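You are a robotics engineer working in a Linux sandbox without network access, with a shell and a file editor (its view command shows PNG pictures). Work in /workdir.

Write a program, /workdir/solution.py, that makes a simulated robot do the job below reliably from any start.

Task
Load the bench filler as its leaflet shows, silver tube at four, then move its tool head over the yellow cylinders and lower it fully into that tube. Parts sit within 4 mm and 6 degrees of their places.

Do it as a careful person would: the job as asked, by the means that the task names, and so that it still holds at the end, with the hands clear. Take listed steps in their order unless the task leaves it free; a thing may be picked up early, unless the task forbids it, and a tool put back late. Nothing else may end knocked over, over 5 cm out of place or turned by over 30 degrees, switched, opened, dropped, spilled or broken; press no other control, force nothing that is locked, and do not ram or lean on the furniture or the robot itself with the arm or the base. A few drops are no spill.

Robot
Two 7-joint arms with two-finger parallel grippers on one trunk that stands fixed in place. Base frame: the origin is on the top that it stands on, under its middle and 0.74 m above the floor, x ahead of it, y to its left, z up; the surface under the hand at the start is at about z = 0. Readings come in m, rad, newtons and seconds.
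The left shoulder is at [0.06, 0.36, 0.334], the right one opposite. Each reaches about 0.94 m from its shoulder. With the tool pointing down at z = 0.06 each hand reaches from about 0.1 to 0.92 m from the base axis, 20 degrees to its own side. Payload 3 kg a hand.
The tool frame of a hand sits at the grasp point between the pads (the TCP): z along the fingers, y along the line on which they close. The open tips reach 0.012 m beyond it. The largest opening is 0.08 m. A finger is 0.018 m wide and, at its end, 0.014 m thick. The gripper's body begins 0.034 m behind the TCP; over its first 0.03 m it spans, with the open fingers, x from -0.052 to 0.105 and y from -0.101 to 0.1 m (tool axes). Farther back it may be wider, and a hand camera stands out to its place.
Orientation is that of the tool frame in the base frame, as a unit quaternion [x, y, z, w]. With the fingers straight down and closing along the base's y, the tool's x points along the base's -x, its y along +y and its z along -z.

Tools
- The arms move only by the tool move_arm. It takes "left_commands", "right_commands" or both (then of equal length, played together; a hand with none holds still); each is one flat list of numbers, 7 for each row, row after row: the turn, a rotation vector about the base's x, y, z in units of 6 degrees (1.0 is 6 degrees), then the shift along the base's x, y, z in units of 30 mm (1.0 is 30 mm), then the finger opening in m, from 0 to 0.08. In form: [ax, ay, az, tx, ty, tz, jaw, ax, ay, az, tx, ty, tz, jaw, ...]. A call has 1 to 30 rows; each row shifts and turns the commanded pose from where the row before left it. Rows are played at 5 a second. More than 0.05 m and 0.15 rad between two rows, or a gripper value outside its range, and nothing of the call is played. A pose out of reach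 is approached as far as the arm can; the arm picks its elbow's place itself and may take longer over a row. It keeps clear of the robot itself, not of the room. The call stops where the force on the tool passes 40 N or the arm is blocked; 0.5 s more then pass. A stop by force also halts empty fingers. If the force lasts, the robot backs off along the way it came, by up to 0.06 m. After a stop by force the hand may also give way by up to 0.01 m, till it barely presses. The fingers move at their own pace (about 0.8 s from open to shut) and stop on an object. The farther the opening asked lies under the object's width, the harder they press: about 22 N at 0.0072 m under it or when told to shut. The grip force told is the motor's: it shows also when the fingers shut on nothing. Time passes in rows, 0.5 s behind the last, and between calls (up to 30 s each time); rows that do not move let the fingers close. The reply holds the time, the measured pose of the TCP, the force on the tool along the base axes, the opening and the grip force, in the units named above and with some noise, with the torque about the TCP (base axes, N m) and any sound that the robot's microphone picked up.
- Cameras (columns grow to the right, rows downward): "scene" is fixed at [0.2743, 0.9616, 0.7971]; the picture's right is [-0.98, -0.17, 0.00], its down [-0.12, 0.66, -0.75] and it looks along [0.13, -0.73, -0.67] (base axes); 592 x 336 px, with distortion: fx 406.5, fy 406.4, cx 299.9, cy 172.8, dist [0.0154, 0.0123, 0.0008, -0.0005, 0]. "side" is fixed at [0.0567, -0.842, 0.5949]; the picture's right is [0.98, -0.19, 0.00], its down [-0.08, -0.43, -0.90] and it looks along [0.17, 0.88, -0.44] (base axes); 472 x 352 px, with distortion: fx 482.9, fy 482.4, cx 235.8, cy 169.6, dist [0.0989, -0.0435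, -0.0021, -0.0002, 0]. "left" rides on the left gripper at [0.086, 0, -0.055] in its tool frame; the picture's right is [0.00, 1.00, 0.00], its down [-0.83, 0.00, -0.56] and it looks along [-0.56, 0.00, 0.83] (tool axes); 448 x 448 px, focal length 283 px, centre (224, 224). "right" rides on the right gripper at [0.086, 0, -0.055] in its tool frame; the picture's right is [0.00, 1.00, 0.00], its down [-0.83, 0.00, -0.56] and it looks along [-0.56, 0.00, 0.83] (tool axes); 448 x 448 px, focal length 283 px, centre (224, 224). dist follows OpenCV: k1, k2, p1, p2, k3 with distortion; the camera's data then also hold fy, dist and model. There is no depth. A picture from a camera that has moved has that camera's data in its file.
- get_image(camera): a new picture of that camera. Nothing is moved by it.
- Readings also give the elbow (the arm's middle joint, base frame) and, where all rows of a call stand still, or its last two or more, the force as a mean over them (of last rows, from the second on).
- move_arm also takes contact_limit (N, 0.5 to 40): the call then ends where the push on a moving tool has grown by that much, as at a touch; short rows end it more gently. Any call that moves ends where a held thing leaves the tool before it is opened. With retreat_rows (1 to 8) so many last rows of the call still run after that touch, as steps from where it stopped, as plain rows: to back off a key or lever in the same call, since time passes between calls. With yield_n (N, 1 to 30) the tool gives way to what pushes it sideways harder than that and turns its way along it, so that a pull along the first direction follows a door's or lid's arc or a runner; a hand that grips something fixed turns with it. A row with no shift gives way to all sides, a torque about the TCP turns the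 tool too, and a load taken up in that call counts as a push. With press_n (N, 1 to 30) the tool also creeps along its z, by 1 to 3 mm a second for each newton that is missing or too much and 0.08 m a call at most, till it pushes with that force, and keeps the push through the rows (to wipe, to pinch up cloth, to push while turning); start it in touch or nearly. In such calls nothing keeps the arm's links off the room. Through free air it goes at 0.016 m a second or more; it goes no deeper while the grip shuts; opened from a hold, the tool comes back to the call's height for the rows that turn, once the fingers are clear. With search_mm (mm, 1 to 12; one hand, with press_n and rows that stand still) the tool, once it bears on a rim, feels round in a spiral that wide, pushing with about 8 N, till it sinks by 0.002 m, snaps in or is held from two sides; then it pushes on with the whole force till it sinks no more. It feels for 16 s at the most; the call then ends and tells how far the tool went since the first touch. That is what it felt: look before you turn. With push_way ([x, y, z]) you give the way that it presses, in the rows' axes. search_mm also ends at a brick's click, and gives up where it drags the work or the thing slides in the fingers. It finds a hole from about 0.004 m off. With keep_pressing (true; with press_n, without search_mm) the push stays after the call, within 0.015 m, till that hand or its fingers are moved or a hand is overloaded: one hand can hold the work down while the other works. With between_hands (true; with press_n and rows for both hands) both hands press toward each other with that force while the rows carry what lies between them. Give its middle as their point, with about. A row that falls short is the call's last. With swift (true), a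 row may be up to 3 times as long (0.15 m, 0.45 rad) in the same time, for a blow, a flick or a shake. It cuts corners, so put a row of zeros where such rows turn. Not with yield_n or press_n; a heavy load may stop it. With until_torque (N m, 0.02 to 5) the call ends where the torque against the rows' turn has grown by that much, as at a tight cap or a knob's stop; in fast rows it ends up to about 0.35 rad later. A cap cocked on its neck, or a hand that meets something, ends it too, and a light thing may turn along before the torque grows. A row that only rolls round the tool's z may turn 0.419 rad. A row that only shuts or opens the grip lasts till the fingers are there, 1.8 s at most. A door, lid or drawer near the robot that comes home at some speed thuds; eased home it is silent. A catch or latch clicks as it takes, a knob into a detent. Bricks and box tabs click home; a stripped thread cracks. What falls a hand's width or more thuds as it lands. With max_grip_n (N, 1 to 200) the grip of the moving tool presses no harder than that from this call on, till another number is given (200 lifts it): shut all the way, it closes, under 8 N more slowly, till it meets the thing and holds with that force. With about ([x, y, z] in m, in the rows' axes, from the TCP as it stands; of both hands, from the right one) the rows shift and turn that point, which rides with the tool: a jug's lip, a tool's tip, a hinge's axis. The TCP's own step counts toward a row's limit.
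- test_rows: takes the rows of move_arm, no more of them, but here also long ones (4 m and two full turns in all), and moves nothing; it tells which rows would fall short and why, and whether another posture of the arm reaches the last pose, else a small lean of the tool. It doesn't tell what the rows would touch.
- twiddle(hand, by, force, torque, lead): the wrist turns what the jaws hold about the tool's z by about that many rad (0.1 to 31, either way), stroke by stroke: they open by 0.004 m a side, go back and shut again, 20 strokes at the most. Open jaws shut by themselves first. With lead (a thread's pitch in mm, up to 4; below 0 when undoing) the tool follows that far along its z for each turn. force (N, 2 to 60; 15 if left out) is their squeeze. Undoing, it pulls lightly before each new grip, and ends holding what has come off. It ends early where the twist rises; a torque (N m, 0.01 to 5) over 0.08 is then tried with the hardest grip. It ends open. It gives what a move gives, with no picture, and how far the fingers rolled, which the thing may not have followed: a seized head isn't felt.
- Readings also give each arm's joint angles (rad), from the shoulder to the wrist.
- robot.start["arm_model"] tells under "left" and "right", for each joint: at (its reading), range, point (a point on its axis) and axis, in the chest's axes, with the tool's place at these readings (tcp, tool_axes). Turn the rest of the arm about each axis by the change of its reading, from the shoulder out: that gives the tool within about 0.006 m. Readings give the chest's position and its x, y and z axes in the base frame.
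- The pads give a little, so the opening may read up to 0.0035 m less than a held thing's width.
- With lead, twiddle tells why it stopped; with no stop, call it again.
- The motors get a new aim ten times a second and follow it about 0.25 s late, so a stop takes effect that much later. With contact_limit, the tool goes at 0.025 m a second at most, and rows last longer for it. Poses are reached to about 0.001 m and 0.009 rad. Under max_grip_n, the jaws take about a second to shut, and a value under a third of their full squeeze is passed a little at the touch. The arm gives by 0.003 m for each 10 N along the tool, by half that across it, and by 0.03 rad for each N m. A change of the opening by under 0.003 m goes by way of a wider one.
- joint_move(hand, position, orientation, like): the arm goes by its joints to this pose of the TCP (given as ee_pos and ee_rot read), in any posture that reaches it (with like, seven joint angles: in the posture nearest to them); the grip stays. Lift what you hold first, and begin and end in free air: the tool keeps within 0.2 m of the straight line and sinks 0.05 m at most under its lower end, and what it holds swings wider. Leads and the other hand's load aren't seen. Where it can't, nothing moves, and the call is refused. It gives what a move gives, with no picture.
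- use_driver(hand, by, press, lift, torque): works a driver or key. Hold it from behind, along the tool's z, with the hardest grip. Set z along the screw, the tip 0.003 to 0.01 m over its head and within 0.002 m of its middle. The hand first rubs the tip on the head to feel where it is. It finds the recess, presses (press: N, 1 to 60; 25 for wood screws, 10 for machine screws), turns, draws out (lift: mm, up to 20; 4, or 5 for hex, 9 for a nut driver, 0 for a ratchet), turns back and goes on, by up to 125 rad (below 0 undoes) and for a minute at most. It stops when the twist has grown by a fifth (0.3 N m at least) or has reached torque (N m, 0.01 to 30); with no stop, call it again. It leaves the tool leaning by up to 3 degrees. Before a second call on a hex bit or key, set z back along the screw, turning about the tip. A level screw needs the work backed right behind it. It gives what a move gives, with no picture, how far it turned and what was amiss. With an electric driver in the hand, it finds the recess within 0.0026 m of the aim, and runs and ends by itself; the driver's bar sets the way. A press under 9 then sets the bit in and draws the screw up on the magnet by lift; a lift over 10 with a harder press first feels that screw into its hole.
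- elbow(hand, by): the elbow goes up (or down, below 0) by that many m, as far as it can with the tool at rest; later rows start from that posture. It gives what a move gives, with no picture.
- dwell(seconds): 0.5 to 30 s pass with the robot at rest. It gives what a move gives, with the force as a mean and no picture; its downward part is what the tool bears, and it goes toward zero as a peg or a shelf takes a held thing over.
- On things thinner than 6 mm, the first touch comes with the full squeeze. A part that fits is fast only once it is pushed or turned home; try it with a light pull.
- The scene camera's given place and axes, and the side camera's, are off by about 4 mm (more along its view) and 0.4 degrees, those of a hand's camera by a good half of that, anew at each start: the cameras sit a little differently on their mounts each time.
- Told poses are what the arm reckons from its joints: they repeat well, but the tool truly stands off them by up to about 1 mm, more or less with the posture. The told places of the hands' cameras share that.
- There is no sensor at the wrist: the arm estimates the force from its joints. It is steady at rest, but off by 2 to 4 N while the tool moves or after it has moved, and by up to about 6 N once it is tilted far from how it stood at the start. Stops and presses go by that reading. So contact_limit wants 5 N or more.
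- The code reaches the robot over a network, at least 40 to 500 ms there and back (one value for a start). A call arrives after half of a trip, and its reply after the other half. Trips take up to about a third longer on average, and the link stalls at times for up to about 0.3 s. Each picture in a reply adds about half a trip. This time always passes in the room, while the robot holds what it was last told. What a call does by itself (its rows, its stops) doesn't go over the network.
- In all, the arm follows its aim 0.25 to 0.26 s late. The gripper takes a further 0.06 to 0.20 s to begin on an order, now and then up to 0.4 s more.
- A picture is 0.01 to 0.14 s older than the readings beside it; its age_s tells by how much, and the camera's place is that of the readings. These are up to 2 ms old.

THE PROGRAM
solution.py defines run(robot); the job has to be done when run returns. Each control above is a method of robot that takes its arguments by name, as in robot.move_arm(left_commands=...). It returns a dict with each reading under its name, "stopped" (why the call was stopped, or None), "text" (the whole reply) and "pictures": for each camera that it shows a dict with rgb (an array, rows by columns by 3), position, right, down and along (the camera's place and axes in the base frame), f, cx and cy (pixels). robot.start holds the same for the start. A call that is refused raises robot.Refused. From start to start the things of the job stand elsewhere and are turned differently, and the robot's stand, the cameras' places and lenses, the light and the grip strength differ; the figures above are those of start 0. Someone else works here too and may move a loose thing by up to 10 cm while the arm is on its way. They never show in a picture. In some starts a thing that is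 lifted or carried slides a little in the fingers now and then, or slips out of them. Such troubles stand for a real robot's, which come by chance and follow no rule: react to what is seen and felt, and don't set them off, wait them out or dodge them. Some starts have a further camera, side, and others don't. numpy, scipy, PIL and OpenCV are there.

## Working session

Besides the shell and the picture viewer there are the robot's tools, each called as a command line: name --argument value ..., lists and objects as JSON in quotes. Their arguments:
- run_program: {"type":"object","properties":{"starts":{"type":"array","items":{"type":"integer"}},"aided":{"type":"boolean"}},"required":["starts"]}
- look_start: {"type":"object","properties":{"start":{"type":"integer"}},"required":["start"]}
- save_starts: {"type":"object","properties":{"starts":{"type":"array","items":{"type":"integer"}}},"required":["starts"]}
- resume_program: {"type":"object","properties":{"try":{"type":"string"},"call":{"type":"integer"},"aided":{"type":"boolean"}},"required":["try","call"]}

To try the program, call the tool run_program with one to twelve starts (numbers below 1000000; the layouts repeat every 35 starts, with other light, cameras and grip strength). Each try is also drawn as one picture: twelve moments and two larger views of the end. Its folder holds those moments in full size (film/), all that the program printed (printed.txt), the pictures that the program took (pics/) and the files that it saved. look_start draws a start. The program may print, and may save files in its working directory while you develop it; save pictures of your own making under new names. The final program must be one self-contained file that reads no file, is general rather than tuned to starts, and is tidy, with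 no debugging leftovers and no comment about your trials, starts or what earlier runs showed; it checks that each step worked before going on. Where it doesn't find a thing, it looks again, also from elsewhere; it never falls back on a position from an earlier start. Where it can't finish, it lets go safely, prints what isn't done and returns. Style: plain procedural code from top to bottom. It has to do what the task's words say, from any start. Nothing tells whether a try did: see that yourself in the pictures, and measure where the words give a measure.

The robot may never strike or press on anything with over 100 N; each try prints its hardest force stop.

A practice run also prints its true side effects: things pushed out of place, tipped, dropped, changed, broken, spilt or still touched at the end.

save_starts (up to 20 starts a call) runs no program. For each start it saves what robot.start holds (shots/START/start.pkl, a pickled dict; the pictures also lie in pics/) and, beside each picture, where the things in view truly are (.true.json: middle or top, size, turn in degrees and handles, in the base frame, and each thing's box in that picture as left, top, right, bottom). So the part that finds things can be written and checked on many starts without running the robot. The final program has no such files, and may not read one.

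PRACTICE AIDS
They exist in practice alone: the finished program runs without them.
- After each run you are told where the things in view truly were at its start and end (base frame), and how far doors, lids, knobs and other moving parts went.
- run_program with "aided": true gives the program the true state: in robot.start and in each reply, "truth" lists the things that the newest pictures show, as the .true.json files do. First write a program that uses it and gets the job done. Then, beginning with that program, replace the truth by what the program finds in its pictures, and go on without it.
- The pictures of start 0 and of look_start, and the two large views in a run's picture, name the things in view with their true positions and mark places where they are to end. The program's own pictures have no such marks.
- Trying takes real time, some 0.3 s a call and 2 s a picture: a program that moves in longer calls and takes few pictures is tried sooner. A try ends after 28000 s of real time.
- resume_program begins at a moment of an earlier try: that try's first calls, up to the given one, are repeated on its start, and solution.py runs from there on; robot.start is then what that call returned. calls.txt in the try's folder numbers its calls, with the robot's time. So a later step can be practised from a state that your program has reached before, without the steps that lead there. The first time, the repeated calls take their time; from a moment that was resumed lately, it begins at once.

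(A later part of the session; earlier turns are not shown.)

```bash
cd /workdir; cat src/g_main.py; cat src/dbg.py
```

```text
# ---------------------------------------------------------------- looking round

def look(job, points, reach, yaws, leans, hands=HANDS):
    """A picture of points from the easiest of the given sides that shows them, or None."""
    points = np.atleast_2d(points)
    sight = apply(CAMERA, reach * unit(np.array([0, -0.1, 1])))
    poses = [frame(points.mean(axis=0), pointing(yaw, lean)) @ frame(-sight)
             for yaw in yaws for lean in leans]
    unseen = np.array([hidden((pose @ CAMERA)[:3, 3], points, finger_solids(pose, OPEN)
                              + scenery({**job, "parts": []}, ["tray"])).mean() for pose in poses])
    for _ in range(3):
        options = []
        for hand in hands:
            index, q, cost = stances(job, hand, poses, obstacles(job, hand) + [layer(0.125)], OPEN)
            cost += 6 * unseen[index] + 0.3 * length(q - joints(job, hand)) + (hand != job["busy"])
            options += [(price, hand, posture) for price, posture in zip(cost, q)]
        if not options:
            break
        _, hand, q = min(options, key=lambda option: option[0])
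        if bring(job, hand, q, job["jaw"][hand]):
            set_jaw(job, hand, OPEN)
            log("look", hand, points.mean(axis=0), reach)  #DBG
            return shoot(job, hand)
    log("NO VIEW", points.mean(axis=0), reach, yaws, leans)  #DBG
    return None


def facing(job, yaws):
    """Yaws that are given from the filler's front, as yaws in the base frame."""
    return np.degrees(np.arctan2(job["filler"][1, 0], job["filler"][0, 0])) + np.array(yaws)


def find_filler(job):
    """Finds the filler, then fixes its pose and the cameras' mounts from views all round it."""
    for x, y in itertools.product((0.33, 0.45), (0.25, 0.1, 0.4, -0.05, -0.25)):
        view = look(job, (x, y, 0), 0.55, (0, -20, 20), [-25])
        job["filler"] = view and spot_filler(view)
        if job["filler"] is not None:
            break
    else:
        return False
    job["filler"] = upright(job["filler"], 0.0)
    sightings = []
    for hand, side in (("left", -1), ("right", 1)):
        for reach, yaws, leans in ((0.25, [0], (-10, -20)), (0.42, (60, 45), [-25]),
                                   (0.26, (90, 80), (-25, -20)), (0.27, (180, 165, 150), (-30, -25))):
            view = look(job, apply(job["filler"], LABELS), reach, facing(job, side * np.array(yaws)),
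                        leans, [hand])
            note(tag="cal")  #DBG
            seen = view and spot_filler(view)
            if seen is not None and length(np.concatenate(difference(seen, job["filler"]))) < 0.05:
                sightings.append((view, seen))
    if len(sightings) >= 3:
        job["mount"], job["filler"] = fit_mounts(sightings)
    return len(sightings) >= 3


def look_at_nests(job, kind):
    row = [middle_of(kind, seat(job["filler"], kind, nest)) for nest in NEST_Y]
    return look(job, row, 0.32, facing(job, (0, -10, 10)), (0, -10))


def search_views(job, kind):
    """Pictures of the places where missing parts may be, the likeliest first."""
    patch = block(both(0.06), both(0.06), [0.03])
    if job["last seen"] is not None:
        spot = job["last seen"] * [1, 1, 0]
        yield look(job, spot + patch, 0.33, facing(job, range(-90, 91, 30)), (0, -10))
        yield look_at_nests(job, kind)
    if kind == "tube":
        slots = [middle_of(kind, slot) for slot in rack_slots(job)]
        yield look(job, slots, 0.28, facing(job, (-90, -75, -60)), (0, 10))
    for yaws, leans in (((0, -30, 30, -60, 60), [-25]), ((-90, 90, -120, 120, 180), (-25, -10))):
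        for x, y in ((-0.08, -0.25), (-0.12, -0.02), (0, -0.45), (-0.05, 0.25), (0.15, 0.25),
                     (0.08, 0), (-0.25, -0.3), (-0.3, -0.05), (-0.15, 0.4)):
            yield look(job, apply(job["filler"], patch + (x, y, 0)), 0.42, facing(job, yaws), leans)


def seek(job, kind):
    """Looks round until all parts of a kind are known or no view is left."""
    for view in search_views(job, kind):
        if view:
            note(tag="seek " + kind)  #DBG
            review(job, view, loose(job, kind))
            discover(job, view, kind)
        if len(sure_parts(job, kind)) >= len(NEST_Y):
            break
    job["last seen"] = None


# ---------------------------------------------------------------- loading

BARE_SPOTS = ((-0.13, -0.2), (-0.02, -0.3), (-0.13, -0.08), (-0.13, -0.32), (-0.02, -0.4),
              (0.22, 0.34))


def is_holding(job, hand, kind):
    return job["jaw"][hand] == 0 and abs(opening(job, hand) - WIDTH[kind]) < 0.0035


def withdraw(job, hand, kind, pose):
    rise(job, hand, pose[2, 3] + LEAST_RISE[kind], pose[2, 3] + RISE[kind])


def take(job, plan):
    """Looks at a part from close by and grips it; returns whether it is in the hand."""
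    hand, part = plan["hand"], plan["part"]
    kind, expected = part["kind"], part["pose"]
    if (not bring(job, hand, plan["hover"], PICK_JAW[kind])
            or straight(job, hand, shifted(plan["pose"], UP * LEAST_RISE[kind]))):
        return False
    view = shoot(job, hand)
    note(tag="hover " + kind)  #DBG
    review(job, view, loose(job, kind) if kind == "holder" else [part])
    if kind == "holder":
        discover(job, view, kind)
    if part_at(job, kind, expected) is not part or seated_at(job, part):
        return False
    found = aligned(kind, part["pose"], expected)
    pose = found @ inverse(expected) @ plan["pose"]
    shift, swing = difference(plan["pose"], pose)
    log("  adjust", (1000 * shift).round(1), np.degrees(swing).round(1))  #DBG
    if (length(shift) > 0.012 or length(swing) > 0.15
            or not is_free(job, hand, pose, PICK_JAW[kind], [part["name"]])):
        return False
    straight(job, hand, shifted(pose, UP * 0.036))
    if straight(job, hand, pose, 0.025, contact_limit=8):
        straight(job, hand, pose, 0.01, contact_limit=8)
    if length(difference(tool(job, hand), pose)[0]) < 0.004:
        set_jaw(job, hand, 0)
    if not is_holding(job, hand, kind):
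        log("NOT GRIPPED", opening(job, hand), difference(tool(job, hand), pose)[0])  #DBG
        job["trouble"][hand].append(joints(job, hand))
        forget(job, part)
        return False
    part["grip"] = inverse(tool(job, hand)) @ found
    return True


def lift_away(job, plan):
    """Lifts the gripped part; a tube by the lane is taken along it till it is over its target."""
    hand, part, stops = plan["hand"], plan["part"], []
    if lane_spots(job, part, plan["target"]):
        rise(job, hand, plan["pose"][2, 3] + OUT_OF_RACK)
        if is_holding(job, hand, "tube"):
            stops = plan_lane(job, hand, part, plan["target"])
    if not stops:
        withdraw(job, hand, part["kind"], plan["pose"])
    for q in stops:
        if not swing_to(job, hand, q) or not is_holding(job, hand, "tube"):
            break


def measure(job, hand, part, target):
    """Sees how the held part sits in the hand; returns the target as the same picture shows it."""
    kind, view = part["kind"], shoot(job, hand)
    note(tag="held " + kind)  #DBG
    if not is_holding(job, hand, kind):
        return target
    tcp = tool(job, hand)
    pose, share = fit_held(view, kind, tcp @ part["grip"], tcp, scenery(job))
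    log("  held share %.2f" % share, "change", *[v.round(1) for v in np.array(difference(tcp @ part["grip"], pose)) * [[1000], [57.3]]], against(kind, pose))  #DBG
    if share > 0.4:
        part["grip"] = inverse(tcp) @ pose
    held = part_solids({"kind": kind, "pose": tcp @ part["grip"]})
    shape, pose, without = "tray", job["filler"], ["tray"]
    if kind == "tube":
        shape, pose = "sunk holder", target @ frame(-UP * BORE_FLOOR)
        without = [holder["name"] for holder in parts_of(job, "holder")
                   if holder is part_at(job, "holder", pose)]
    if not without or floor_at(job, target[:3, 3]) < NEST_RIM:
        return target
    seen, share = fit(view, shape, pose, [5e-4, 5e-4, 5e-5, 1e-5, 1e-5, 0.001],
                      scenery(job, without) + held, (5, 3, 3), inverse(pose) @ target)
    log("  target share %.2f" % share, (1000 * (seen @ inverse(pose) @ target - target)[:3, 3]).round(1), (seen @ inverse(pose) @ target)[:3, 3])  #DBG
    return seen @ inverse(pose) @ target if share > 0.7 else target


def line_up(job, hand, part, target):
    """Brings the held part square over the target; returns the tool pose that seats it, or None."""
    kind, seen = part["kind"], None
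    for _ in range(8):
        if not is_holding(job, hand, kind):
            break
        now, grip = tool(job, hand), part["grip"]
        goal = aligned(kind, target if seen is None else seen, now @ grip) @ inverse(grip)
        entry = shifted(goal, UP * ENTRY[kind])
        shift, swing = difference(now, entry)
        if length(shift[:2]) < 0.04 and length(swing) < 0.4 and is_free(job, hand, goal, PUT_JAW[kind]):
            if seen is not None:
                if shift[2] < -0.01:
                    straight(job, hand, shifted(entry, -UP * shift[2]), 0.05)
                if is_holding(job, hand, kind):
                    straight(job, hand, entry, 0.07)
                if length(shift) < 0.003 and length(swing) < 0.03 and is_holding(job, hand, kind):
                    return goal
        else:
            options = plan_put(job, hand, part, target)
            if not options:
                break
            log("put plan cost %.2f" % options[0][0], options[0][3].round(2))  #DBG
            if seen is not None:
                withdraw(job, hand, kind, goal)
            if not travel(job, hand, options[0][3], part_balls(kind, part["grip"])):
                continue
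        seen = measure(job, hand, part, target)
    return None


def put(job, hand, part, target):
    """Lowers the held part on to the target; returns whether it went all the way down."""
    kind = part["kind"]
    for attempt in range(4):
        goal = line_up(job, hand, part, target)
        if goal is None:
            break
        log("  before", (1000 * difference(goal, tool(job, hand))[0]).round(1), np.degrees(difference(goal, tool(job, hand))[1]).round(2))  #DBG
        straight(job, hand, shifted(goal, -UP * 0.002), 0.02, contact_limit=6)
        if attempt and is_holding(job, hand, kind) and (tool(job, hand) - goal)[2, 3] > HOME[kind]:
            play(job, hand, still(2), press_n=8, search_mm=4, push_way=[0, 0, -1])
            job["aim"][hand] = tool(job, hand)
        log("  down", (1000 * difference(goal, tool(job, hand))[0]).round(1), force(job, hand))  #DBG
        if not is_holding(job, hand, kind):
            break
        if (tool(job, hand) - goal)[2, 3] < HOME[kind]:
            return True
        rise(job, hand, goal[2, 3] + ENTRY[kind])
    return False


def has_room(job, part, target):
    others = [solid for other in loose(job, part["kind"]) if other is not part
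              for solid in part_solids(other)]
    body = part_balls(part["kind"], target)
    return all(np.all(distance(solid, body[:, :3] + UP * up) > body[:, 3])
               for solid in others for up in (0, 0.05))


def spare_places(job, part):
    """Free places where a part can be set down, to be gripped anew."""
    spots = sorted([job["filler"] @ frame((x, y, 0)) for x, y in BARE_SPOTS],
                   key=lambda spot: length((spot - part["pose"])[:3, 3]))
    places = [spot @ frame(rot=turn(2, heading))
              for spot in spots for heading in ((0, 0.8) if part["kind"] == "holder" else [0])]
    places += [spot @ frame(rot=turn(2, heading)) @ LYING[part["kind"]]
               for spot in spots[:3] for heading in np.radians(range(0, 360, 60))]
    return [place for place in places if has_room(job, part, place)]


def carry(job, plan):
    """Takes a part to its target, or else to a spare place, and looks at what came of it."""
    hand, part, kind = plan["hand"], plan["part"], plan["part"]["kind"]
    log("CARRY", kind, part["name"], hand, "cost %.2f" % plan["cost"], plan["pose"][:3, 3], plan["pose"][:3, 2].round(2), "to", plan["target"][:3, 3], plan["hover"].round(2))  #DBG
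    if not take(job, plan):
        set_jaw(job, hand, PICK_JAW[kind])
        withdraw(job, hand, kind, plan["pose"])
        return
    forget(job, part)
    lift_away(job, plan)
    for target in [plan["target"]] + spare_places(job, part):
        if put(job, hand, part, target):
            part["pose"] = target
            part["state"] = "lying" if tilt(target) > 1 else "standing"
            job["parts"].append(part)
            job["last seen"], job["disproved"] = None, []
            break
        if not is_holding(job, hand, kind):
            log("LOST", kind, tool(job, hand)[:3, 3], opening(job, hand))  #DBG
            job["last seen"] = tool(job, hand)[:3, 3]
            break
    else:
        straight(job, hand, shifted(tool(job, hand), -UP * tool(job, hand)[2, 3]), 0.02, contact_limit=6)
    set_jaw(job, hand, PUT_JAW[kind])
    withdraw(job, hand, kind, target @ frame(UP * GRIP_HEIGHT[kind]))
    view = shoot(job, hand)
    note(tag="left " + kind)  #DBG
    review(job, view, [other for other in job["parts"] if other is part])
    if len(parts_of(job, kind)) < len(NEST_Y):
        discover(job, view, kind)


def push(job, plan):
    """Pushes a part a short way with the shut fingers; it then has to be found anew."""
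    hand, pose, part = plan["hand"], plan["pose"], plan["part"]
    log("PUSH", part["kind"], hand, "cost %.2f" % plan["cost"], pose[:3, 3], pose[:3, 2].round(2), plan["way"], plan["hover"].round(2))  #DBG
    if not bring(job, hand, plan["hover"], 0):
        return
    for goal in (pose, shifted(pose, plan["way"])):
        straight(job, hand, goal, 0.02, contact_limit=8)
        if length(difference(tool(job, hand), goal)[0]) > 0.005:
            job["trouble"][hand].append(joints(job, hand))
            break
    straight(job, hand, shifted(pose, UP * (tool(job, hand) - pose)[2, 3]), 0.05)
    rise(job, hand, pose[2, 3] + 0.06)
    part["pose"] = shifted(part["pose"], plan["way"])
    forget(job, part)


def plan_regrip(job, part):
    """The easiest way to set a part down where it can be gripped for its nest, or None."""
    kind, plans = part["kind"], []
    nests = sorted(set(unfilled(job, kind)) & set(nests_for(part)))
    if nests and plan_pick(job, part, part["pose"]):
        for place in spare_places(job, part):
            plan = plan_pick(job, part, place)
            then = plan and plan_pick(job, {**part, "pose": place}, seat(job["filler"], kind, nests[-1]))
            if then:
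                plans.append({**plan, "cost": (plan["cost"] + then["cost"]) / 2})
            if plans and cheapest(plans)["cost"] < 2 + len(plans) / 2:
                break
    return cheapest(plans)


def next_move(job, kind):
    """The plan for the next part: those on the filler first, each to the farthest free nest."""
    def urgency(part):
        middle = middle_of(kind, part["pose"])
        return part["state"] == "seated", -floor_at(job, middle), length(middle - job["filler"][:3, 3])

    moves = [(part, seat(job["filler"], kind, nest))
             for nest in unfilled(job, kind)[::1 if kind == "holder" else -1]
             for part in sorted(loose(job, kind), key=urgency) if nest in nests_for(part)]
    moves = sorted([move for move in moves if has_room(job, *move)], key=lambda m: urgency(m[0])[:2])
    plans = []
    for part, target in moves:
        plans += filter(None, [plan_pick(job, part, target)])
        if plans and cheapest(plans)["cost"] < 2 + len(plans):
            break
    if plans and cheapest(plans)["cost"] < HARD:
        return cheapest(plans)
    for part in loose(job, kind):
        plans += filter(None, [plan_regrip(job, part), plan_push(job, part)])
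    return cheapest(plans)


def load(job, kind):
    """Fills all nests with parts of a kind; returns whether a last look shows them seated."""
    stuck = 0
    for _ in range(30):
        if not unfilled(job, kind):
            view = look_at_nests(job, kind)
            note(tag="row " + kind)  #DBG
            if view:
                review(job, view, parts_of(job, kind))
            if not unfilled(job, kind):
                return True
        if stuck or len(parts_of(job, kind)) < len(NEST_Y):
            seek(job, kind)
        plan = next_move(job, kind)
        if plan and "way" in plan:
            push(job, plan)
        elif plan:
            carry(job, plan)
        stuck = 0 if plan else stuck + 1
        if stuck == 2:
            job["disproved"] = []
        if stuck > 2:
            break
    return False


def load_holders(job):
    return load(job, "holder")


def load_tubes(job):
    return load(job, "tube")


# ---------------------------------------------------------------- working the head

def look_at_head(job):
    """Updates the carriage's place and the head's depth; returns whether the head was seen."""
    for y, reach, yaws in ((job["carriage"], 0.24, (0, -10, 10)), (job["carriage"], 0.3, (-25, 25)),
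                           (0.15, 0.33, (0, -20, 20)), (-0.05, 0.33, (0, -20, 20))):
        view = look(job, apply(job["filler"], (HANDLE_X, y, HANDLE_TOP + 0.002 - job["lowered"])),
                    reach, facing(job, yaws), (15, 25))
        note(tag="head")  #DBG
        if view and spot_head(job, view):
            return True
    return False


def slide_carriage(job):
    """Slides the carriage by its knob over the silver tube; returns whether it is seen there."""
    for _ in range(4):
        if not look_at_head(job):
            break
        way = job["filler"][:3, 1] * (NEST_Y[SILVER_NEST] - job["carriage"])
        if length(way) < 0.0025:
            return True
        if job["lowered"] > 0.015:
            break
        poses = [job["filler"] @ frame((KNOB_X, job["carriage"], KNOB_Z), pointing(yaw))
                 for yaw in (0, 180)]
        options = [(cost, hand, pose, hover) for arm in HANDS
                   for cost, hand, pose, hover in plan_hovers(job, arm, poses, 0.06, 0.05, 0.05, ["knob"])
                   if follow(job, hand, hover, [shifted(pose, way * s / 8) for s in range(9)])
                   is not None]
        if not options:
            break
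        _, hand, pose, hover = min(options, key=lambda option: option[0])
        if bring(job, hand, hover, 0.06) and not straight(job, hand, pose, 0.025, contact_limit=10):
            set_jaw(job, hand, 0)
            log("knob", opening(job, hand), force(job, hand))  #DBG
            if abs(opening(job, hand) - 2 * KNOB_RADIUS) < 0.006:
                straight(job, hand, shifted(pose, way), 0.08)
                job["carriage"] += (tool(job, hand) - pose)[:3, 3] @ job["filler"][:3, 1]
                log("slid", job["carriage"], force(job, hand))  #DBG
            set_jaw(job, hand, 0.06)
        rise(job, hand, pose[2, 3] + 0.06)
    return False


def lower_head(job):
    """Presses the head down by its handle; returns whether it is felt and seen at its stop."""
    for _ in range(3):
        top = (HANDLE_X - 0.015, job["carriage"], HANDLE_TOP - job["lowered"])
        poses = [job["filler"] @ frame(top, pointing(yaw, lean)) @ frame((0, 0, -0.014))
                 for yaw in SPINS for lean in (-35, -25, -15, 0, 15, 25, 35)]
        options = [option for hand in HANDS
                   for option in plan_hovers(job, hand, poses, 0, 0.03, 0.03, ["handle"])]
        if not options:
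            break
        _, hand, pose, hover = min(options, key=lambda option: option[0])
        if not bring(job, hand, hover, 0):
            continue
        bottom = shifted(pose, -UP * (HEAD_STROKE - job["lowered"]))
        felt = (straight(job, hand, shifted(bottom, UP * 0.005), 0.02, contact_limit=15)
                or straight(job, hand, shifted(bottom, -UP * 0.012), 0.003, contact_limit=12))
        log("pressed", (1000 * difference(bottom, tool(job, hand))[0]).round(1), force(job, hand))  #DBG
        job["lowered"] = min(HEAD_STROKE, HEAD_STROKE + (bottom - tool(job, hand))[2, 3])
        rise(job, hand, pose[2, 3] + 0.03)
        if look_at_head(job) and felt and job["lowered"] > HEAD_STROKE - 0.003:
            return True
    return False


# ---------------------------------------------------------------- the job

STEPS = (("finding the filler", find_filler),
         ("setting the yellow holders into the nests", load_holders),
         ("setting the tubes into the holders", load_tubes),
         ("sliding the head to four", slide_carriage),
         ("lowering the head into the silver tube", lower_head))


def run(robot):
    start = robot.start
    job = {"robot": robot, "now": start, "random": np.random.default_rng(0),
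           "shoulder": {hand: np.add(start["arm_model"][hand]["point"][0], start["chest position"])
                        for hand in HANDS},
           "range": np.array(start["arm_model"]["left"]["range"]),
           "jaw": dict.fromkeys(HANDS, OPEN), "mount": dict.fromkeys(HANDS, np.eye(4)),
           "trouble": {hand: [] for hand in HANDS}, "busy": "left",
           "filler": None, "carriage": CARRIAGE_HOME, "lowered": 0.0,
           "parts": [], "names": itertools.count(), "last seen": None, "disproved": []}
    job["aim"] = {hand: tool(job, hand) for hand in HANDS}
    for hand in HANDS:
        rise(job, hand, KNOB_TOP + 0.08)
    for done, (_, step) in enumerate(STEPS):
        log("STEP", _)  #DBG
        if not step(job):
            print("Not done:", "; ".join(name for name, _ in STEPS[done:]))
            break
    else:
        print("Done: the filler is loaded and its head is down in the silver tube.")
    for hand in HANDS:
        park(job, hand)
        set_jaw(job, hand, OPEN)


# ---- development wrapper
import pickle, time, traceback
np.set_printoptions(precision=4, suppress=True, linewidth=200)
_LOG = []
_PICS = []
_STATE = {"n": 0, "clock": 0}
def log(*a):
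    _LOG.append("[%d %.0f p%d] " % (_STATE["n"], _STATE["clock"], len(_PICS) - 1) + " ".join(str(x) for x in a))
def note(**kw):
    _PICS[-1].setdefault("notes", []).append(kw)
def against(kind, pose):
    T = _PICS[-1].get("truth")
    if not T: return "at %s tilt %.0f" % (middle_of(kind, pose), np.degrees(tilt(pose)))
    T = [t for t in (T["things"] if isinstance(T, dict) else T) if ("tube" if kind == "tube" else "yellow cyl") in t["name"]]
    if not T: return "NO TRUTH"
    c = middle_of(kind, pose); t = min(T, key=lambda t: length(c - t["centre"]))
    ye = (np.degrees(np.arctan2(pose[1, 0], pose[0, 0])) - t["yaw"] + 45) % 90 - 45 if kind == "holder" and t["tilt"] < 20 else 0
    return "true %s err %s tilt %.1f/%s yaw %.1f" % (t["centre"], (1000 * (c - t["centre"])).round(1), np.degrees(tilt(pose)), t["tilt"], ye)
class _Proxy:
    def __init__(self, robot):
        self._r = robot; self.start = robot.start; self.Refused = robot.Refused; self.last = robot.start
    def __getattr__(self, name):
        def f(**kw):
            try:
                r = getattr(self._r, name)(**kw)
            except self.Refused as e:
                log("REFUSED", name, e); raise
            _STATE["n"] += 1
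            if "clock" in r:
                self.last = r; _STATE["clock"] = r["clock"]
                extra = [l for l in r["text"].split("\n") if not l.startswith(("clock", "left_", "right_", "chest", "head pan", "stops so far", "left joints", "right joints"))]
                if extra or r["stopped"]: log("TEXT", name, r["stopped"], extra)
            for c, p in r["pictures"].items():
                _PICS.append(dict(cam=c, pic=p, truth=r.get("truth"), n=_STATE["n"], now={k: v for k, v in self.last.items() if k not in ("pictures", "text", "truth")}))
            return r
        return f
_run = run
def run(robot):
    t = time.process_time()
    try:
        _run(_Proxy(robot))
    except Exception:
        log(traceback.format_exc()); print(traceback.format_exc()[-600:])
    log("cpu %.0f" % (time.process_time() - t))
    open("log.txt", "w").write("\n".join(_LOG) + "\n")
    pickle.dump(_PICS, open("P.pkl", "wb"))
```

```bash
cd /workdir; cat src/f_find.py
```

```text
# ---------------------------------------------------------------- finding the parts

HEIGHT = {"holder": HOLDER_HEIGHT, "tube": TUBE_HEIGHT}
INSIDE = {"holder": lathe((0.022, 0.008), (0.015, 0.03), (0.015, 0.045), (0.015, 0.06))[::5],
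          "tube": lathe(*[(0.005, z) for z in np.linspace(0.01, 0.11, 11)])[::10]}
LYING = {"holder": frame(UP * 0.025, turn(1, np.pi / 2 + 0.09)) @ frame(-UP * HOLDER_HEIGHT / 2),
         "tube": frame(UP * TUBE_RADIUS, turn(1, np.pi / 2)) @ frame(-UP * TUBE_HEIGHT / 2)}
FLOORS = {"rack": RACK_TOP, "tray": NEST_RIM, "plate": PLATE_TOP}
STILL_THERE, SURE, CERTAIN = 0.35, 0.48, 0.7
DULLEST_SILVER, BRIGHTEST_BLACK = 0.62, 0.77
CELL = 0.0016

# For each way that a part may rest: how far it may be off a guess, and its score's handicap.
STATES = {"seated": ([0.001, 0.001, 2e-5, 0.002, 0.002, 0.01], 0.0),
          "standing": ([0.008, 0.008, 5e-5, 0.001, 0.001, 0.3], 0.08),
          "lying": ([0.008, 0.008, 1e-4, 0.002, 0.002, 0.3], 0.12),
          "free": ([0.008, 0.008, 0.008, 0.2, 0.2, 0.2], 0.22)}

# For a held part: its shape, how far it may be off, and by how much equal fits may differ.
HELD = {"holder": ("holder", [0.004, 0.0007, 0.005, 0.015, 0.1, 0.05], 0.0),
        "tube": ("held tube", [0.001, 0.0005, 0.005, 0.008, 0.1, 0.05], 0.08)}

# A loose tube's fit is tried again from nearby: with another slope, moved along, moved aside.
REFINEMENTS = ((0, 0, 0.008), (0.45, 0.024, 0), (0.2, 0.011, 0))


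def parts_of(job, kind):
    return [part for part in job["parts"] if part["kind"] == kind]


def forget(job, part):
    job["parts"] = [other for other in job["parts"] if other is not part]
    job["last seen"] = middle_of(part["kind"], part["pose"])
    log("  forget", part["kind"], part["name"], job["last seen"])  #DBG


def middle_of(kind, pose):
    return apply(pose, UP * HEIGHT[kind] / 2)


def seat(filler, kind, nest):
    return filler @ frame((0, NEST_Y[nest], NEST_FLOOR + BORE_FLOOR * (kind == "tube")))


def rack_slots(job):
    return [job["filler"] @ frame((RACK_X + k * RACK_PITCH, RACK_Y, RACK_FLOOR))
            for k in range(-2, 3)]


def sockets(job, kind):
    """All places that are made for a part to stand in."""
    return [seat(job["filler"], kind, nest) for nest in NEST_Y] + rack_slots(job) * (kind == "tube")


def aligned(kind, target, pose):
    """The target, turned about its axis as near to the pose as the part's symmetry allows."""
    rot = target[:3, :3].T @ pose[:3, :3]
    spin = np.arctan2(rot[1, 0] - rot[0, 1], rot[0, 0] + rot[1, 1])
    if kind == "holder":
        spin = np.round(spin / (np.pi / 2)) * np.pi / 2
    return target @ frame(rot=turn(2, spin))


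def nests_for(part):
    return [nest for nest in NEST_Y
            if part["kind"] == "holder" or part["silver"] == (nest == SILVER_NEST)]


def seated_at(job, part):
    """The nest in which a part sits as it should, or None."""
    for nest in nests_for(part):
        place = aligned(part["kind"], seat(job["filler"], part["kind"], nest), part["pose"])
        shift, swing = difference(place, part["pose"])
        if length(shift[:2]) < 0.0045 and abs(shift[2]) < 0.002 and length(swing) < 0.07:
            return nest
    return None


def loose(job, kind):
    return [part for part in parts_of(job, kind) if seated_at(job, part) is None]


def unfilled(job, kind):
    return sorted(set(NEST_Y) - {seated_at(job, part) for part in parts_of(job, kind)})


def in_front(view, point, solids):
    """Those of the solids that may hide some of a part near the point."""
    line = np.linspace(view["pose"][:3, 3], point, 25)
    return [s for s in solids if np.any(distance(s, line) < np.linspace(0.02, 0.09, 25))]


def shows(view, kind, pose, solids, share):
    """Whether a part would lie within the picture, with that share of it unhidden."""
    points = apply(pose, INSIDE[kind])
    return (in_picture(view, project(view, points)).all()
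            and visible(view, points, solids).mean() > share)


def end_on(view, kind, pose):
    """Whether a tube is seen so nearly along its axis that its outline tells little."""
    sight = unit(view["pose"][:3, 3] - middle_of(kind, pose))
    return kind == "tube" and abs(sight @ pose[:3, 2]) > 0.955


def flank(view, pose, solids):
    """The brightness along the visible side of a tube, against that of its surroundings."""
    side = unit(apply(inverse(pose), view["pose"][:3, 3]) * [1, 1, 0]) * TUBE_RADIUS
    points = apply(pose, [turn(2, (-0.6, 0, 0.6)) @ side + UP * z
                          for z in np.linspace(0.008, 0.105, 14)])
    points = points[visible(view, points[:, 1], solids)]
    return np.median(sample(view["light"], project(view, points)), axis=1) / view["white"]


def on_table(job, point):
    return -0.14 < point[0] < WALL_X + 0.02 and -1.1 < apply(inverse(job["filler"]), point)[1] < 0.65


def floor_at(job, point):
    """The height of the table under a point, or of the rack, tray or plate that stands there."""
    solids, low = filler_solids(job), point * [1, 1, 0] + UP * 0.004
    return next((top for name, top in FLOORS.items() if distance(solids[name], low) < 0), 0.0)


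def over_floor(job, view, pixel, height):
    """The first point on a line of sight that is no more than a height over the floor there."""
    for floor in FLOORS.values():
        point = on_level(view, pixel, floor + height)
        if floor_at(job, point) >= floor:
            return point
    return on_level(view, pixel, height)


def can_rest(kind, pose, solids):
    """Whether a part would be borne on both sides of its middle, and not be sunk into anything."""
    body = part_balls(kind, pose)
    gap = np.min([body[:, 2]] + [distance(s, body[:, :3]) for s in solids], axis=0) - body[:, 3]
    props = (body[gap < 0.008, :2] - middle_of(kind, pose)[:2]) @ unit(pose[:2, 2])
    return gap.min() > -0.014 and np.any(props > -0.015) and np.any(props < 0.015)


def judge(view, kind, guess, state, solids):
    """A part near a guess, as far off it as its state allows, with a score of up to 1."""
    spread, handicap = STATES[state]
    middle = middle_of(kind, guess)
    reach = max((spread[0] + 0.003) * view["f"] / length(middle - view["pose"][:3, 3]), 5)
    shape = "sunk holder" if (kind, state) == ("holder", "seated") else kind
    pose, share = fit(view, shape, guess, spread, solids, (*np.geomspace(reach, 4, 4), 3, 3),
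                      inverse(guess) @ frame(middle))
    inside = apply(pose, INSIDE[kind])
    pixels = project(view, inside[visible(view, inside, solids)])
    yellow = sample(view["yellow"], pixels) > HUE + 0.07
    share *= np.sum(yellow == (kind == "holder")) / max(len(yellow), 0.3 * len(inside))
    if kind == "tube":
        light = flank(view, pose, solids)
        share *= len(light) > 2 and np.mean(np.abs(light - np.median(light)) < 0.2) ** 2
    if state != "seated":
        share *= min(1, 0.6 + 0.5 * len(yellow) / len(inside)) - 0.4 * (not can_rest(kind, pose, solids))
    return {"kind": kind, "pose": pose, "state": state, "score": share - handicap}


def best_of(view, kind, guesses, solids, best=None):
    """The part that fits best of (pose, state) guesses; a good fit spares the unlikelier states."""
    for guess, state in sorted(guesses, key=lambda guess: STATES[guess[1]][1]):
        if not best or state == best["state"] or best["score"] < 0.96 - 1.5 * STATES[state][1]:
            part = judge(view, kind, guess, state, solids)
            if not best or part["score"] > best["score"]:
                best = part
    return best


def locate(job, view, kind, guesses, solids):
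    """The part that the picture shows at the place of some guesses, or None."""
    near = [(socket, "seated") for socket in sockets(job, kind)
            if length(middle_of(kind, socket) - middle_of(kind, guesses[0][0])) < 0.03]
    part = best_of(view, kind, near + [guess for guess in guesses if guess[1] != "seated"], solids)
    for slope, along, aside in REFINEMENTS * (kind == "tube"):
        if part["state"] in ("lying", "free") and part["score"] > STILL_THERE:
            middle, axis = middle_of(kind, part["pose"]), part["pose"][:3, 2]
            shift = axis * along + unit(np.cross(axis, middle - view["pose"][:3, 3])) * aside
            guesses = [guess for s in (0, -1, 1) for guess in
                       tube_poses(job, view, middle + s * shift, axis, {0, -slope, slope})]
            part = best_of(view, kind, guesses, solids, part)
    middle = middle_of(kind, part["pose"])
    flat = frame((*middle[:2], floor_at(job, middle)),
                 turn(2, np.arctan2(part["pose"][1, 2], part["pose"][0, 2]))) @ LYING[kind]
    if abs(tilt(part["pose"]) - tilt(flat)) < 0.1 and abs(middle - middle_of(kind, flat))[2] < 0.004:
        part.update(pose=flat, state="lying")
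    if part["score"] > 0.3: log("  locate", kind, part["state"], "%.2f" % part["score"], against(kind, part["pose"]))  #DBG
    return part if part["score"] > SURE else None


def laid(kind, middle, heading, lean):
    """The pose of a part whose axis leans from the upright toward a heading."""
    return frame(middle, turn(2, heading) @ turn(1, lean)) @ frame(-UP * HEIGHT[kind] / 2)


def holder_poses(job, view, pixel):
    """The (pose, state) guesses for a holder whose middle is seen at a pixel."""
    return [(laid("holder", over_floor(job, view, pixel, height), heading, lean), state)
            for state, lean, height, headings in (("standing", 0, 0.035, (0, 30, 60)),
                                                  ("lying", 1.66, 0.025, range(0, 360, 30)),
                                                  ("free", 0.15, 0.035, range(0, 360, 90)),
                                                  ("free", 1.57, 0.025, range(0, 360, 30)),
                                                  ("free", 0.7, 0.035, range(0, 360, 45)))
            for heading in np.radians(headings)]


def holder_guesses(job, view):
    """The guesses for each yellow patch that no known holder accounts for."""
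    mask = np.uint8(ndimage.binary_fill_holes(view["yellow"] > HUE + 0.07))
    for _ in range(8):
        for part, corners in itertools.product(parts_of(job, "holder"), HOLDER_PIECES):
            pixels = project(view, apply(part["pose"], corners * [1.1, 1.1, 1]))
            cv2.fillConvexPoly(mask, cv2.convexHull(pixels.astype(np.int32)), 0)
        depth = cv2.distanceTransform(np.pad(mask, 1), cv2.DIST_L2, 5)[1:-1, 1:-1]
        pixel = peaks_of(cv2.GaussianBlur(depth, (0, 0), 3), 3, 1)[0]
        point = on_level(view, pixel, HOLDER_HEIGHT / 2)
        radius = depth[pixel[1], pixel[0]]
        if radius < 5:
            return
        cv2.circle(mask, pixel.tolist(), int(1.5 * radius), 0, -1)
        if radius * length(point - view["pose"][:3, 3]) / view["f"] > 0.015 and on_table(job, point):
            yield holder_poses(job, view, pixel)


def from_above(view, image, plane, cells):
    """The image as it lies on a level plane, in square cells round the plane's origin."""
    corners = block(both(20), both(20), [0])
    warp = cv2.getPerspectiveTransform(np.float32(project(view, apply(plane, corners * CELL))),
                                       np.float32(corners[:, :2] + cells / 2))
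    return cv2.warpPerspective(image, warp, (cells, cells), borderMode=cv2.BORDER_REPLICATE)


def edge_runs(flat, run, slack):
    """For each cell, how much of a run along its row has an edge within some cells of it."""
    flat = cv2.blur(flat, (7, 1))
    edge = cv2.absdiff(np.roll(flat, 1, 0), np.roll(flat, -1, 0))
    edge = np.minimum(edge / 0.1, 1) * (edge >= cv2.dilate(edge, np.ones((5, 1))))
    return cv2.blur(cv2.dilate(edge, np.ones((2 * slack + 1, 1))), (int(run / CELL) | 1, 1))


def bars(view, height, likely):
    """(score, middle, axis) of tube-sized bars at about a height, among the likely pixels."""
    middle, found = on_level(view, view["centre"], height), []
    cells = 2 * int(min(length(middle - view["pose"][:3, 3]), 0.35) / CELL)
    half, reach = round(TUBE_RADIUS / CELL), round(TUBE_HEIGHT / 2 / CELL)
    for heading in np.radians(np.arange(0, 180, 7.5)):
        plane = frame(middle, turn(2, heading))
        flat = from_above(view, view["light"], plane, cells)
        side, end = edge_runs(flat, 0.075, 1), edge_runs(flat.T, 0.015, 6).T
        sides = np.sqrt(np.abs(np.roll(side, half, 0) * np.roll(side, -half, 0)))
        beyond = np.roll(sides, 2 * reach, 1) + np.roll(sides, -2 * reach, 1)
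        score = ((sides - beyond / 4) * (1 + np.roll(end, reach, 1) + np.roll(end, -reach, 1)) / 3
                 * cv2.blur(from_above(view, likely, plane, cells), (2 * reach - 3, half + 3)))
        found += [(score[cell[1], cell[0]], apply(plane, [*(cell - cells / 2) * CELL, 0]), plane[:3, 0])
                  for cell in peaks_of(score, reach, 4)]
    return found


def mouths(view):
    """The pixels of dark spots that have the size of a standing tube's mouth."""
    radius = NECK_RADIUS * view["f"] / max(view["pose"][2, 3] - TUBE_HEIGHT, 0.1)
    dark, far = cv2.GaussianBlur(view["dark"], (0, 0), radius / 3), int(1.5 * radius)
    ring = cv2.circle(np.zeros((2 * far + 1,) * 2, np.uint8), (far, far), far, 1)
    return peaks_of(dark - cv2.dilate(dark, ring), 2 * far, 20)


def tube_poses(job, view, middle, axis, slopes):
    """The (pose, state) guesses that look about like a tube with this middle and this axis."""
    sight, pixel = unit(middle - view["pose"][:3, 3]), project(view, middle)
    low, level = over_floor(job, view, pixel, TUBE_RADIUS), np.cross(np.cross(axis, sight), UP)
    tries = [(low, level, "lying"), (low, -level, "lying"),
             (over_floor(job, view, pixel, TUBE_HEIGHT / 2), UP, "standing")]
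    tries += [(middle, sign * (axis + sight * slope), "free") for slope in slopes for sign in (1, -1)]
    return [(laid("tube", point, np.arctan2(y, x), np.arctan2(np.hypot(x, y), z)), state)
            for point, (x, y, z), state in tries]


def doubtful(part):
    return part["kind"] == "tube" and part["state"] != "seated" and part["score"] < CERTAIN


def sure_parts(job, kind):
    return [part for part in parts_of(job, kind) if not doubtful(part)]


def missing_shades(job):
    """The least and the most brightness that a missing tube may have."""
    silver = [tube["silver"] for tube in sure_parts(job, "tube")]
    return (DULLEST_SILVER if silver.count(False) >= len(NEST_Y) - 1 else 0,
            BRIGHTEST_BLACK if any(silver) else np.inf)


def tube_guesses(job, view):
    """The guesses for each socket, for each dark mouth and for the best bars."""
    for socket in sockets(job, "tube"):
        yield [(socket, "seated")]
    for pixel in mouths(view):
        foot = over_floor(job, view, pixel, TUBE_HEIGHT) - UP * TUBE_HEIGHT
        if on_table(job, foot):
            yield [(frame(foot), "standing"), (frame(foot), "free")]
    least, most = np.multiply(missing_shades(job), view["white"]) - 0.08
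    likely = np.float32((view["yellow"] < HUE) & (view["light"] > least) & (view["light"] < most))
    found = [bar for height in (0.015, 0.05, 0.09) if height < view["pose"][2, 3] - 0.08
             for bar in bars(view, height, likely) if bar[0] > 0.22 and on_table(job, bar[1])]
    solids, tried = scenery({**job, "parts": []}, FLOORS), []
    for _, middle, axis in sorted(found, key=lambda bar: -bar[0]):
        pixel = project(view, middle)
        if (len(tried) < 10 and all(length(on_level(view, pixel, p[2]) - p) > 0.02 for p in tried)
                and visible(view, middle[None], solids)[0]):
            tried.append(middle)
            yield tube_poses(job, view, middle, axis, (0, -0.6, 0.6, -1.4, 1.4))


def admit_tubes(job, found):
    """Fills up the sure tubes with the likeliest of the rest, and marks the silver one."""
    least, most = missing_shades(job)
    known, found = sure_parts(job, "tube"), found + list(filter(doubtful, job["parts"]))
    job["parts"], new = parts_of(job, "holder") + known, []
    for tube in sorted(found, key=lambda tube: (doubtful(tube), -tube["score"])):
        if (least < tube["shine"] < most and len(known + new) < len(NEST_Y)
                and not part_at(job, "tube", tube["pose"])):
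            job["parts"].append(tube)
            new.append(tube)
    if new and most == np.inf:
        brightest = max(new, key=lambda tube: (not doubtful(tube), tube["shine"]))
        limit = DULLEST_SILVER if len(known + new) == len(NEST_Y) else BRIGHTEST_BLACK
        for tube in new:
            tube["silver"] = bool(tube is brightest and tube["shine"] > limit)
    log("  shine", [(round(float(t["shine"]), 2), round(float(t["score"]), 2), t["silver"]) for t in new]) if new else None  #DBG


def part_at(job, kind, pose):
    """The known part that takes up a place, or None."""
    for part in parts_of(job, kind):
        if distance(part_solids(part)[0], middle_of(kind, pose)) < 0.35 * WIDTH[kind]:
            return part
    return None


def discover(job, view, kind):
    """Adds the parts of a kind that the picture shows and that are not known yet."""
    def is_new(pose):
        return (not part_at(sure, kind, pose) and not end_on(view, kind, pose)
                and shows(view, kind, pose, solids, 0.3))

    tubes = []
    for guesses in (holder_guesses if kind == "holder" else tube_guesses)(job, view):
        sure = {**job, "parts": sure_parts(job, "holder") + sure_parts(job, "tube")}
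        solids = in_front(view, middle_of(kind, guesses[0][0]), scenery(sure))
        guesses = [guess for guess in guesses if is_new(guess[0])]
        part = guesses and locate(job, view, kind, guesses, solids)
        if part and is_new(part["pose"]) and all(
                length(middle_of(kind, part["pose"]) - place) > 0.005 for place in job["disproved"]):
            part.update(name=next(job["names"]), silver=False)
            if kind == "holder":
                job["parts"].append(part)
            else:
                tubes.append({**part, "shine": np.median(flank(view, part["pose"], solids))})
    if kind == "tube":
        admit_tubes(job, tubes)


def review(job, view, parts):
    """Measures anew those of the parts that should be in plain view, or forgets them."""
    for part in parts:
        kind, pose, state = part["kind"], part["pose"], part["state"]
        solids = in_front(view, middle_of(kind, pose), scenery(job, [part["name"]]))
        if not shows(view, kind, pose, solids, 0.45):
            continue
        if state == "seated" and seated_at(job, part):
            log("  check", kind, seated_at(job, part), "%.2f" % judge(view, kind, pose, state, solids)["score"])  #DBG
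            if judge(view, kind, pose, state, solids)["score"] > STILL_THERE:
                continue
        guesses = [(pose, state), (pose, "free")]
        if kind == "holder":
            guesses += holder_poses(job, view, project(view, middle_of(kind, pose)))
        found = locate(job, view, kind, guesses, solids)
        if found:
            part.update(found)
        else:
            forget(job, part)
            job["disproved"].append(job["last seen"])


def fit_held(view, kind, pose, tcp, solids):
    """A held part's pose, where it may have slid or swung between the pads, and the fit's share.

    Of fits that are about as good, the one that assumes the least swing is taken.
    """
    shape, spread, as_good = HELD[kind]
    axes = np.column_stack([np.cross(tcp[:3, 1], pose[:3, 2]), tcp[:3, 1], pose[:3, 2]])
    pads = frame(tcp[:3, 3], Rotation.from_matrix(axes).as_matrix())
    solids, pivot = in_front(view, middle_of(kind, pose), solids), inverse(pose) @ pads
    if end_on(view, kind, pose):
        return pose, 0.0
    fits = [fit(view, shape, pose, [2e-4, 2e-4, 0.002, 0.002, 0.002, 0.01], solids, (6, 4, 3, 3), pivot)]
    fits += [fit(view, shape, shifted(nudged(pads, [0, 0, 0, 0, swing, 0]), -UP * slide)
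                 @ inverse(pivot), spread, solids, (16, 11, 7, 4, 3, 3), pivot)
             for slide in (0, 0.006, 0.014) for swing in (0, -0.05, 0.05, -0.13, 0.13, -0.28, 0.28)]
    best = max(share for _, share in fits)
    return fits[0] if fits[0][1] > best - as_good else next(f for f in fits if f[1] > best - 0.02)
```

```bash
cd /workdir; for s in 15 17 18 19 2 20 21 5; do echo "== $s"; grep -n -B4 -A1 "LOST tube" runs/022_start$s/log.txt | cut -c1-260; done
```

```text
== 15
295-[342 493 p47]   forget tube 6 [0.2388 0.6194 0.0626]
296-[343 494 p47] lane 13 tries 0 cost 14.8
297-[344 497 p47] TEXT joint_move stopped (left hand): the held thing left the tool; the commanded pose is now the measured one ['stopped (left hand): the held thing left the tool; the commanded pose is now the measured one']
298-[344 497 p47]  jm left [0.2417 0.6694 0.1488] qerr 0.289
299:[344 497 p47] LOST tube [0.239  0.6196 0.1493] 0.0
300-[348 501 p48]   locate tube seated 0.86 true [0.239, 0.619, 0.063] err [-0.5 -0.7 -0.4] tilt 0.0/0 yaw 0.0
== 17
339-[339 583 p58]   locate tube standing 0.84 true [0.339, -0.062, 0.058] err [ 0.5 -0.8 -0.5] tilt 0.0/0 yaw 0.0
340-[339 583 p58]   adjust [ 0.3 -0.3 -0. ] [-0. -0. -0.]
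341-[342 588 p58]   forget tube 21 [ 0.3395 -0.0628  0.0575]
342-[343 590 p58] TEXT move_arm stopped in row 6 (left hand): the held thing left the tool; the commanded pose is now the measured one ['stopped in row 6 (left hand): the held thing left the tool; the commanded pose is now the measured one']
343:[343 590 p58] LOST tube [ 0.34   -0.0626  0.1908] 0.0
344-[347 594 p59]   locate tube standing 0.84 true [0.34, -0.063, 0.058] err [ 0.2 -0.1 -0.5] tilt 0.0/0 yaw 0.0
--
434-[458 752 p72]  jm left [0.5318 0.6685 0.1272] qerr 0.013
435-[459 754 p72]  jm left [0.5316 0.5935 0.1272] qerr 0.004
436-[460 755 p72]  jm left [0.5314 0.5185 0.1273] qerr 0.004
437-[461 756 p72]  jm left [0.5311 0.4434 0.1273] qerr 0.016
438:[461 756 p72] LOST tube [0.5303 0.4437 0.1271] 0.0
439-[465 761 p73]   locate tube standing 0.86 true [0.53, 0.513, 0.058] err [ 0.7 -0.  -0.5] tilt 0.0/0 yaw 0.0
== 18
171-[189 292 p29]  jm left [0.3548 0.6702 0.1824] qerr 0.009
172-[190 293 p29]  jm left [0.3538 0.7213 0.1824] qerr 0.014
173-[191 294 p29] TEXT joint_move None ['heard: thud']
174-[191 294 p29]  jm left [0.3537 0.7213 0.1824] qerr 0.041
175:[191 294 p29] LOST tube [0.3537 0.7212 0.1823] 0.0
176-[195 298 p30]   locate tube lying 0.43 true [0.366, 0.84, 0.013] err [-6.3 -3.7  0. ] tilt 90.0/90 yaw 0.0
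== 19
179-[201 290 p32]  jm left [0.4794 0.2719 0.1283] qerr 0.003
180-[202 291 p32]  jm left [0.4794 0.1972 0.1284] qerr 0.013
181-[203 292 p32]  jm left [0.4793 0.1225 0.1284] qerr 0.004
182-[204 294 p32]  jm left [0.4793 0.0476 0.1284] qerr 0.028
183:[204 294 p32] LOST tube [0.479  0.0481 0.128 ] 0.0
184-[208 299 p33]   locate tube lying 0.34 true [0.469, 0.003, 0.013] err [4.7 2.3 0. ] tilt 90.0/90 yaw 0.0
--
227-[238 373 p40]   locate tube seated 0.87 true [0.413, 0.57, 0.063] err [-0.7  0.2 -0.6] tilt 0.0/0 yaw 0.0
228-[238 373 p40]   adjust [-1.1  1.3 -0. ] [-0. -0.  0.]
229-[241 378 p40]   forget tube 8 [0.4123 0.5702 0.0624]
230-[243 380 p40] TEXT move_arm stopped in row 1 (left hand): the held thing left the tool; the commanded pose is now the measured one ['stopped in row 1 (left hand): the held thing left the tool; the commanded pose is now the measured one']
231:[243 380 p40] LOST tube [0.4121 0.5704 0.1488] 0.0
232-[247 384 p41]   locate tube seated 0.85 true [0.413, 0.57, 0.063] err [-0.5  0.1 -0.6] tilt 0.0/0 yaw 0.0
--
306-[336 518 p52]   locate tube seated 0.85 true [0.471, 0.57, 0.063] err [-0.1  0.4 -0.6] tilt 0.0/0 yaw 0.0
307-[336 518 p52]   adjust [-0.2  0.6  0. ] [ 0. -0.  0.]
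308-[339 524 p52]   forget tube 9 [0.4709 0.5704 0.0624]
309-[341 526 p52] TEXT move_arm stopped in row 1 (left hand): the held thing left the tool; the commanded pose is now the measured one ['stopped in row 1 (left hand): the held thing left the tool; the commanded pose is now the measured one']
310:[341 526 p52] LOST tube [0.471  0.5701 0.1488] 0.0
311-[345 530 p53]   locate tube seated 0.96 true [0.47, 0.57, 0.063] err [-0.  -0.1 -0.6] tilt 0.0/0 yaw 0.0
== 2
264-[309 438 p45]  jm left [0.5299 0.5452 0.1287] qerr 0.004
265-[310 439 p45]  jm left [0.5299 0.4702 0.1287] qerr 0.012
266-[311 440 p45]  jm left [0.53   0.3952 0.1287] qerr 0.036
267-[312 442 p45]  jm left [0.48   0.3472 0.1286] qerr 0.005
268:[312 442 p45] LOST tube [0.4799 0.347  0.1289] 0.0201
269-[317 449 p46]  jm left [0.4543 0.3618 0.2739] qerr 0.005
== 20
260-[304 439 p45]  jm left [0.472  0.6198 0.1492] qerr 0.017
261-[305 440 p45]  jm left [0.472  0.6198 0.1282] qerr 0.004
262-[306 442 p45]  jm left [0.5307 0.6198 0.1282] qerr 0.013
263-[307 443 p45]  jm left [0.5308 0.5447 0.1282] qerr 0.004
264:[307 443 p45] LOST tube [0.531  0.5445 0.1288] 0.0035
265-[311 448 p46]   locate tube lying 0.31 true [0.53, 0.557, 0.058] err [ 80.4 127.3 -45. ] tilt 90.0/0 yaw 0.0
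--
281-[324 471 p48] lane 8 tries 0 cost 5.8
282-[325 473 p48]  jm left [0.5303 0.5018 0.1293] qerr 0.005
283-[326 474 p48]  jm left [0.5302 0.448  0.1293] qerr 0.002
284-[327 476 p48]  jm left [0.5302 0.3943 0.1293] qerr 0.007
285:[327 476 p48] LOST tube [0.5302 0.3941 0.1299] 0.0
286-[331 480 p49]   locate tube lying 0.78 true [0.549, 0.38, 0.013] err [ 1.1 -1.5  0. ] tilt 90.0/90 yaw 0.0
--
306-[352 514 p50] TEXT joint_move None ['heard: thud']
307-[352 514 p50]  jm left [0.4797 0.2705 0.2246] qerr 0.020
308-[353 515 p50] TEXT joint_move stopped (left hand): the held thing left the tool; the commanded pose is now the measured one ['stopped (left hand): the held thing left the tool; the commanded pose is now the measured one']
309-[353 515 p50]  jm left [0.3597 0.2707 0.2306] qerr 0.290
310:[353 515 p50] LOST tube [0.4534 0.2694 0.23  ] 0.0
311-[356 519 p51]   locate tube lying 0.76 true [0.488, 0.414, 0.013] err [ 0.5 -1.1  0. ] tilt 90.0/90 yaw 0.0
--
412-[425 703 p64]  jm left [ 0.2579 -0.0421  0.117 ] qerr 0.009
413-[428 705 p65]   locate tube lying 0.60 true [0.236, -0.002, 0.013] err [-0.1 -1.7  0. ] tilt 90.0/90 yaw 0.0
414-[428 705 p65]   adjust [-0.1 -0.3  0. ] [0. 0. 0.]
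415-[431 712 p65]   forget tube 25 [ 0.2359 -0.0037  0.013 ]
416:[432 714 p65] LOST tube [ 0.2575 -0.0427  0.117 ] 0.0
417-[436 718 p66]   locate tube lying 0.85 true [0.24, -0.004, 0.013] err [-0.6 -2.3  0. ] tilt 90.0/90 yaw 0.0
== 21
172-[195 333 p32]  jm left [0.5307 0.3946 0.128 ] qerr 0.083
173-[196 336 p32]  jm left [0.4806 0.3467 0.128 ] qerr 0.007
174-[197 338 p32]  jm left [0.4805 0.272  0.1279] qerr 0.037
175-[198 339 p32]  jm left [0.4804 0.1973 0.1279] qerr 0.106
176:[198 339 p32] LOST tube [0.4799 0.1969 0.1277] 0.0
177-[202 344 p33]   locate tube lying 0.63 true [0.473, 0.19, 0.013] err [-1.8 -0.3  0. ] tilt 90.0/90 yaw 0.0
--
217-[251 442 p38]  jm left [0.2962 0.6198 0.1495] qerr 0.077
218-[252 443 p38]  jm left [0.3549 0.6197 0.1495] qerr 0.008
219-[253 445 p38]  jm left [0.3549 0.6198 0.1285] qerr 0.007
220-[254 446 p38]  jm left [0.4135 0.6197 0.1285] qerr 0.019
221:[254 446 p38] LOST tube [0.4141 0.6195 0.1291] 0.0
222-[258 452 p39]   shine [(0.51, 0.63, False)]
== 5
198-[223 298 p36]  jm left [0.5313 0.6204 0.1282] qerr 0.010
199-[224 299 p36]  jm left [0.5312 0.5452 0.1282] qerr 0.037
200-[225 300 p36] TEXT joint_move stopped (left hand): the held thing left the tool; the commanded pose is now the measured one ['stopped (left hand): the held thing left the tool; the commanded pose is now the measured one']
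201-[225 300 p36]  jm left [0.5311 0.4701 0.1282] qerr 0.022
202:[225 300 p36] LOST tube [0.5315 0.4813 0.1273] 0.0
203-[229 304 p37]   locate tube lying 0.79 true [0.525, 0.486, 0.013] err [1.3 0.7 0. ] tilt 90.0/90 yaw 0.0
--
249-[283 388 p42]  jm left [0.5304 0.4706 0.1492] qerr 0.035
250-[284 389 p42]  jm left [0.5303 0.3956 0.1492] qerr 0.013
251-[285 390 p42]  jm left [0.5303 0.3956 0.1282] qerr 0.009
252-[286 391 p42]  jm left [0.4804 0.3477 0.1282] qerr 0.004
253:[286 391 p42] LOST tube [0.4799 0.3484 0.1289] 0.0053
254-[290 395 p43]   locate tube lying 0.65 true [0.505, 0.39, 0.013] err [ 0.3 -0.2  0. ] tilt 90.0/90 yaw 0.0
```

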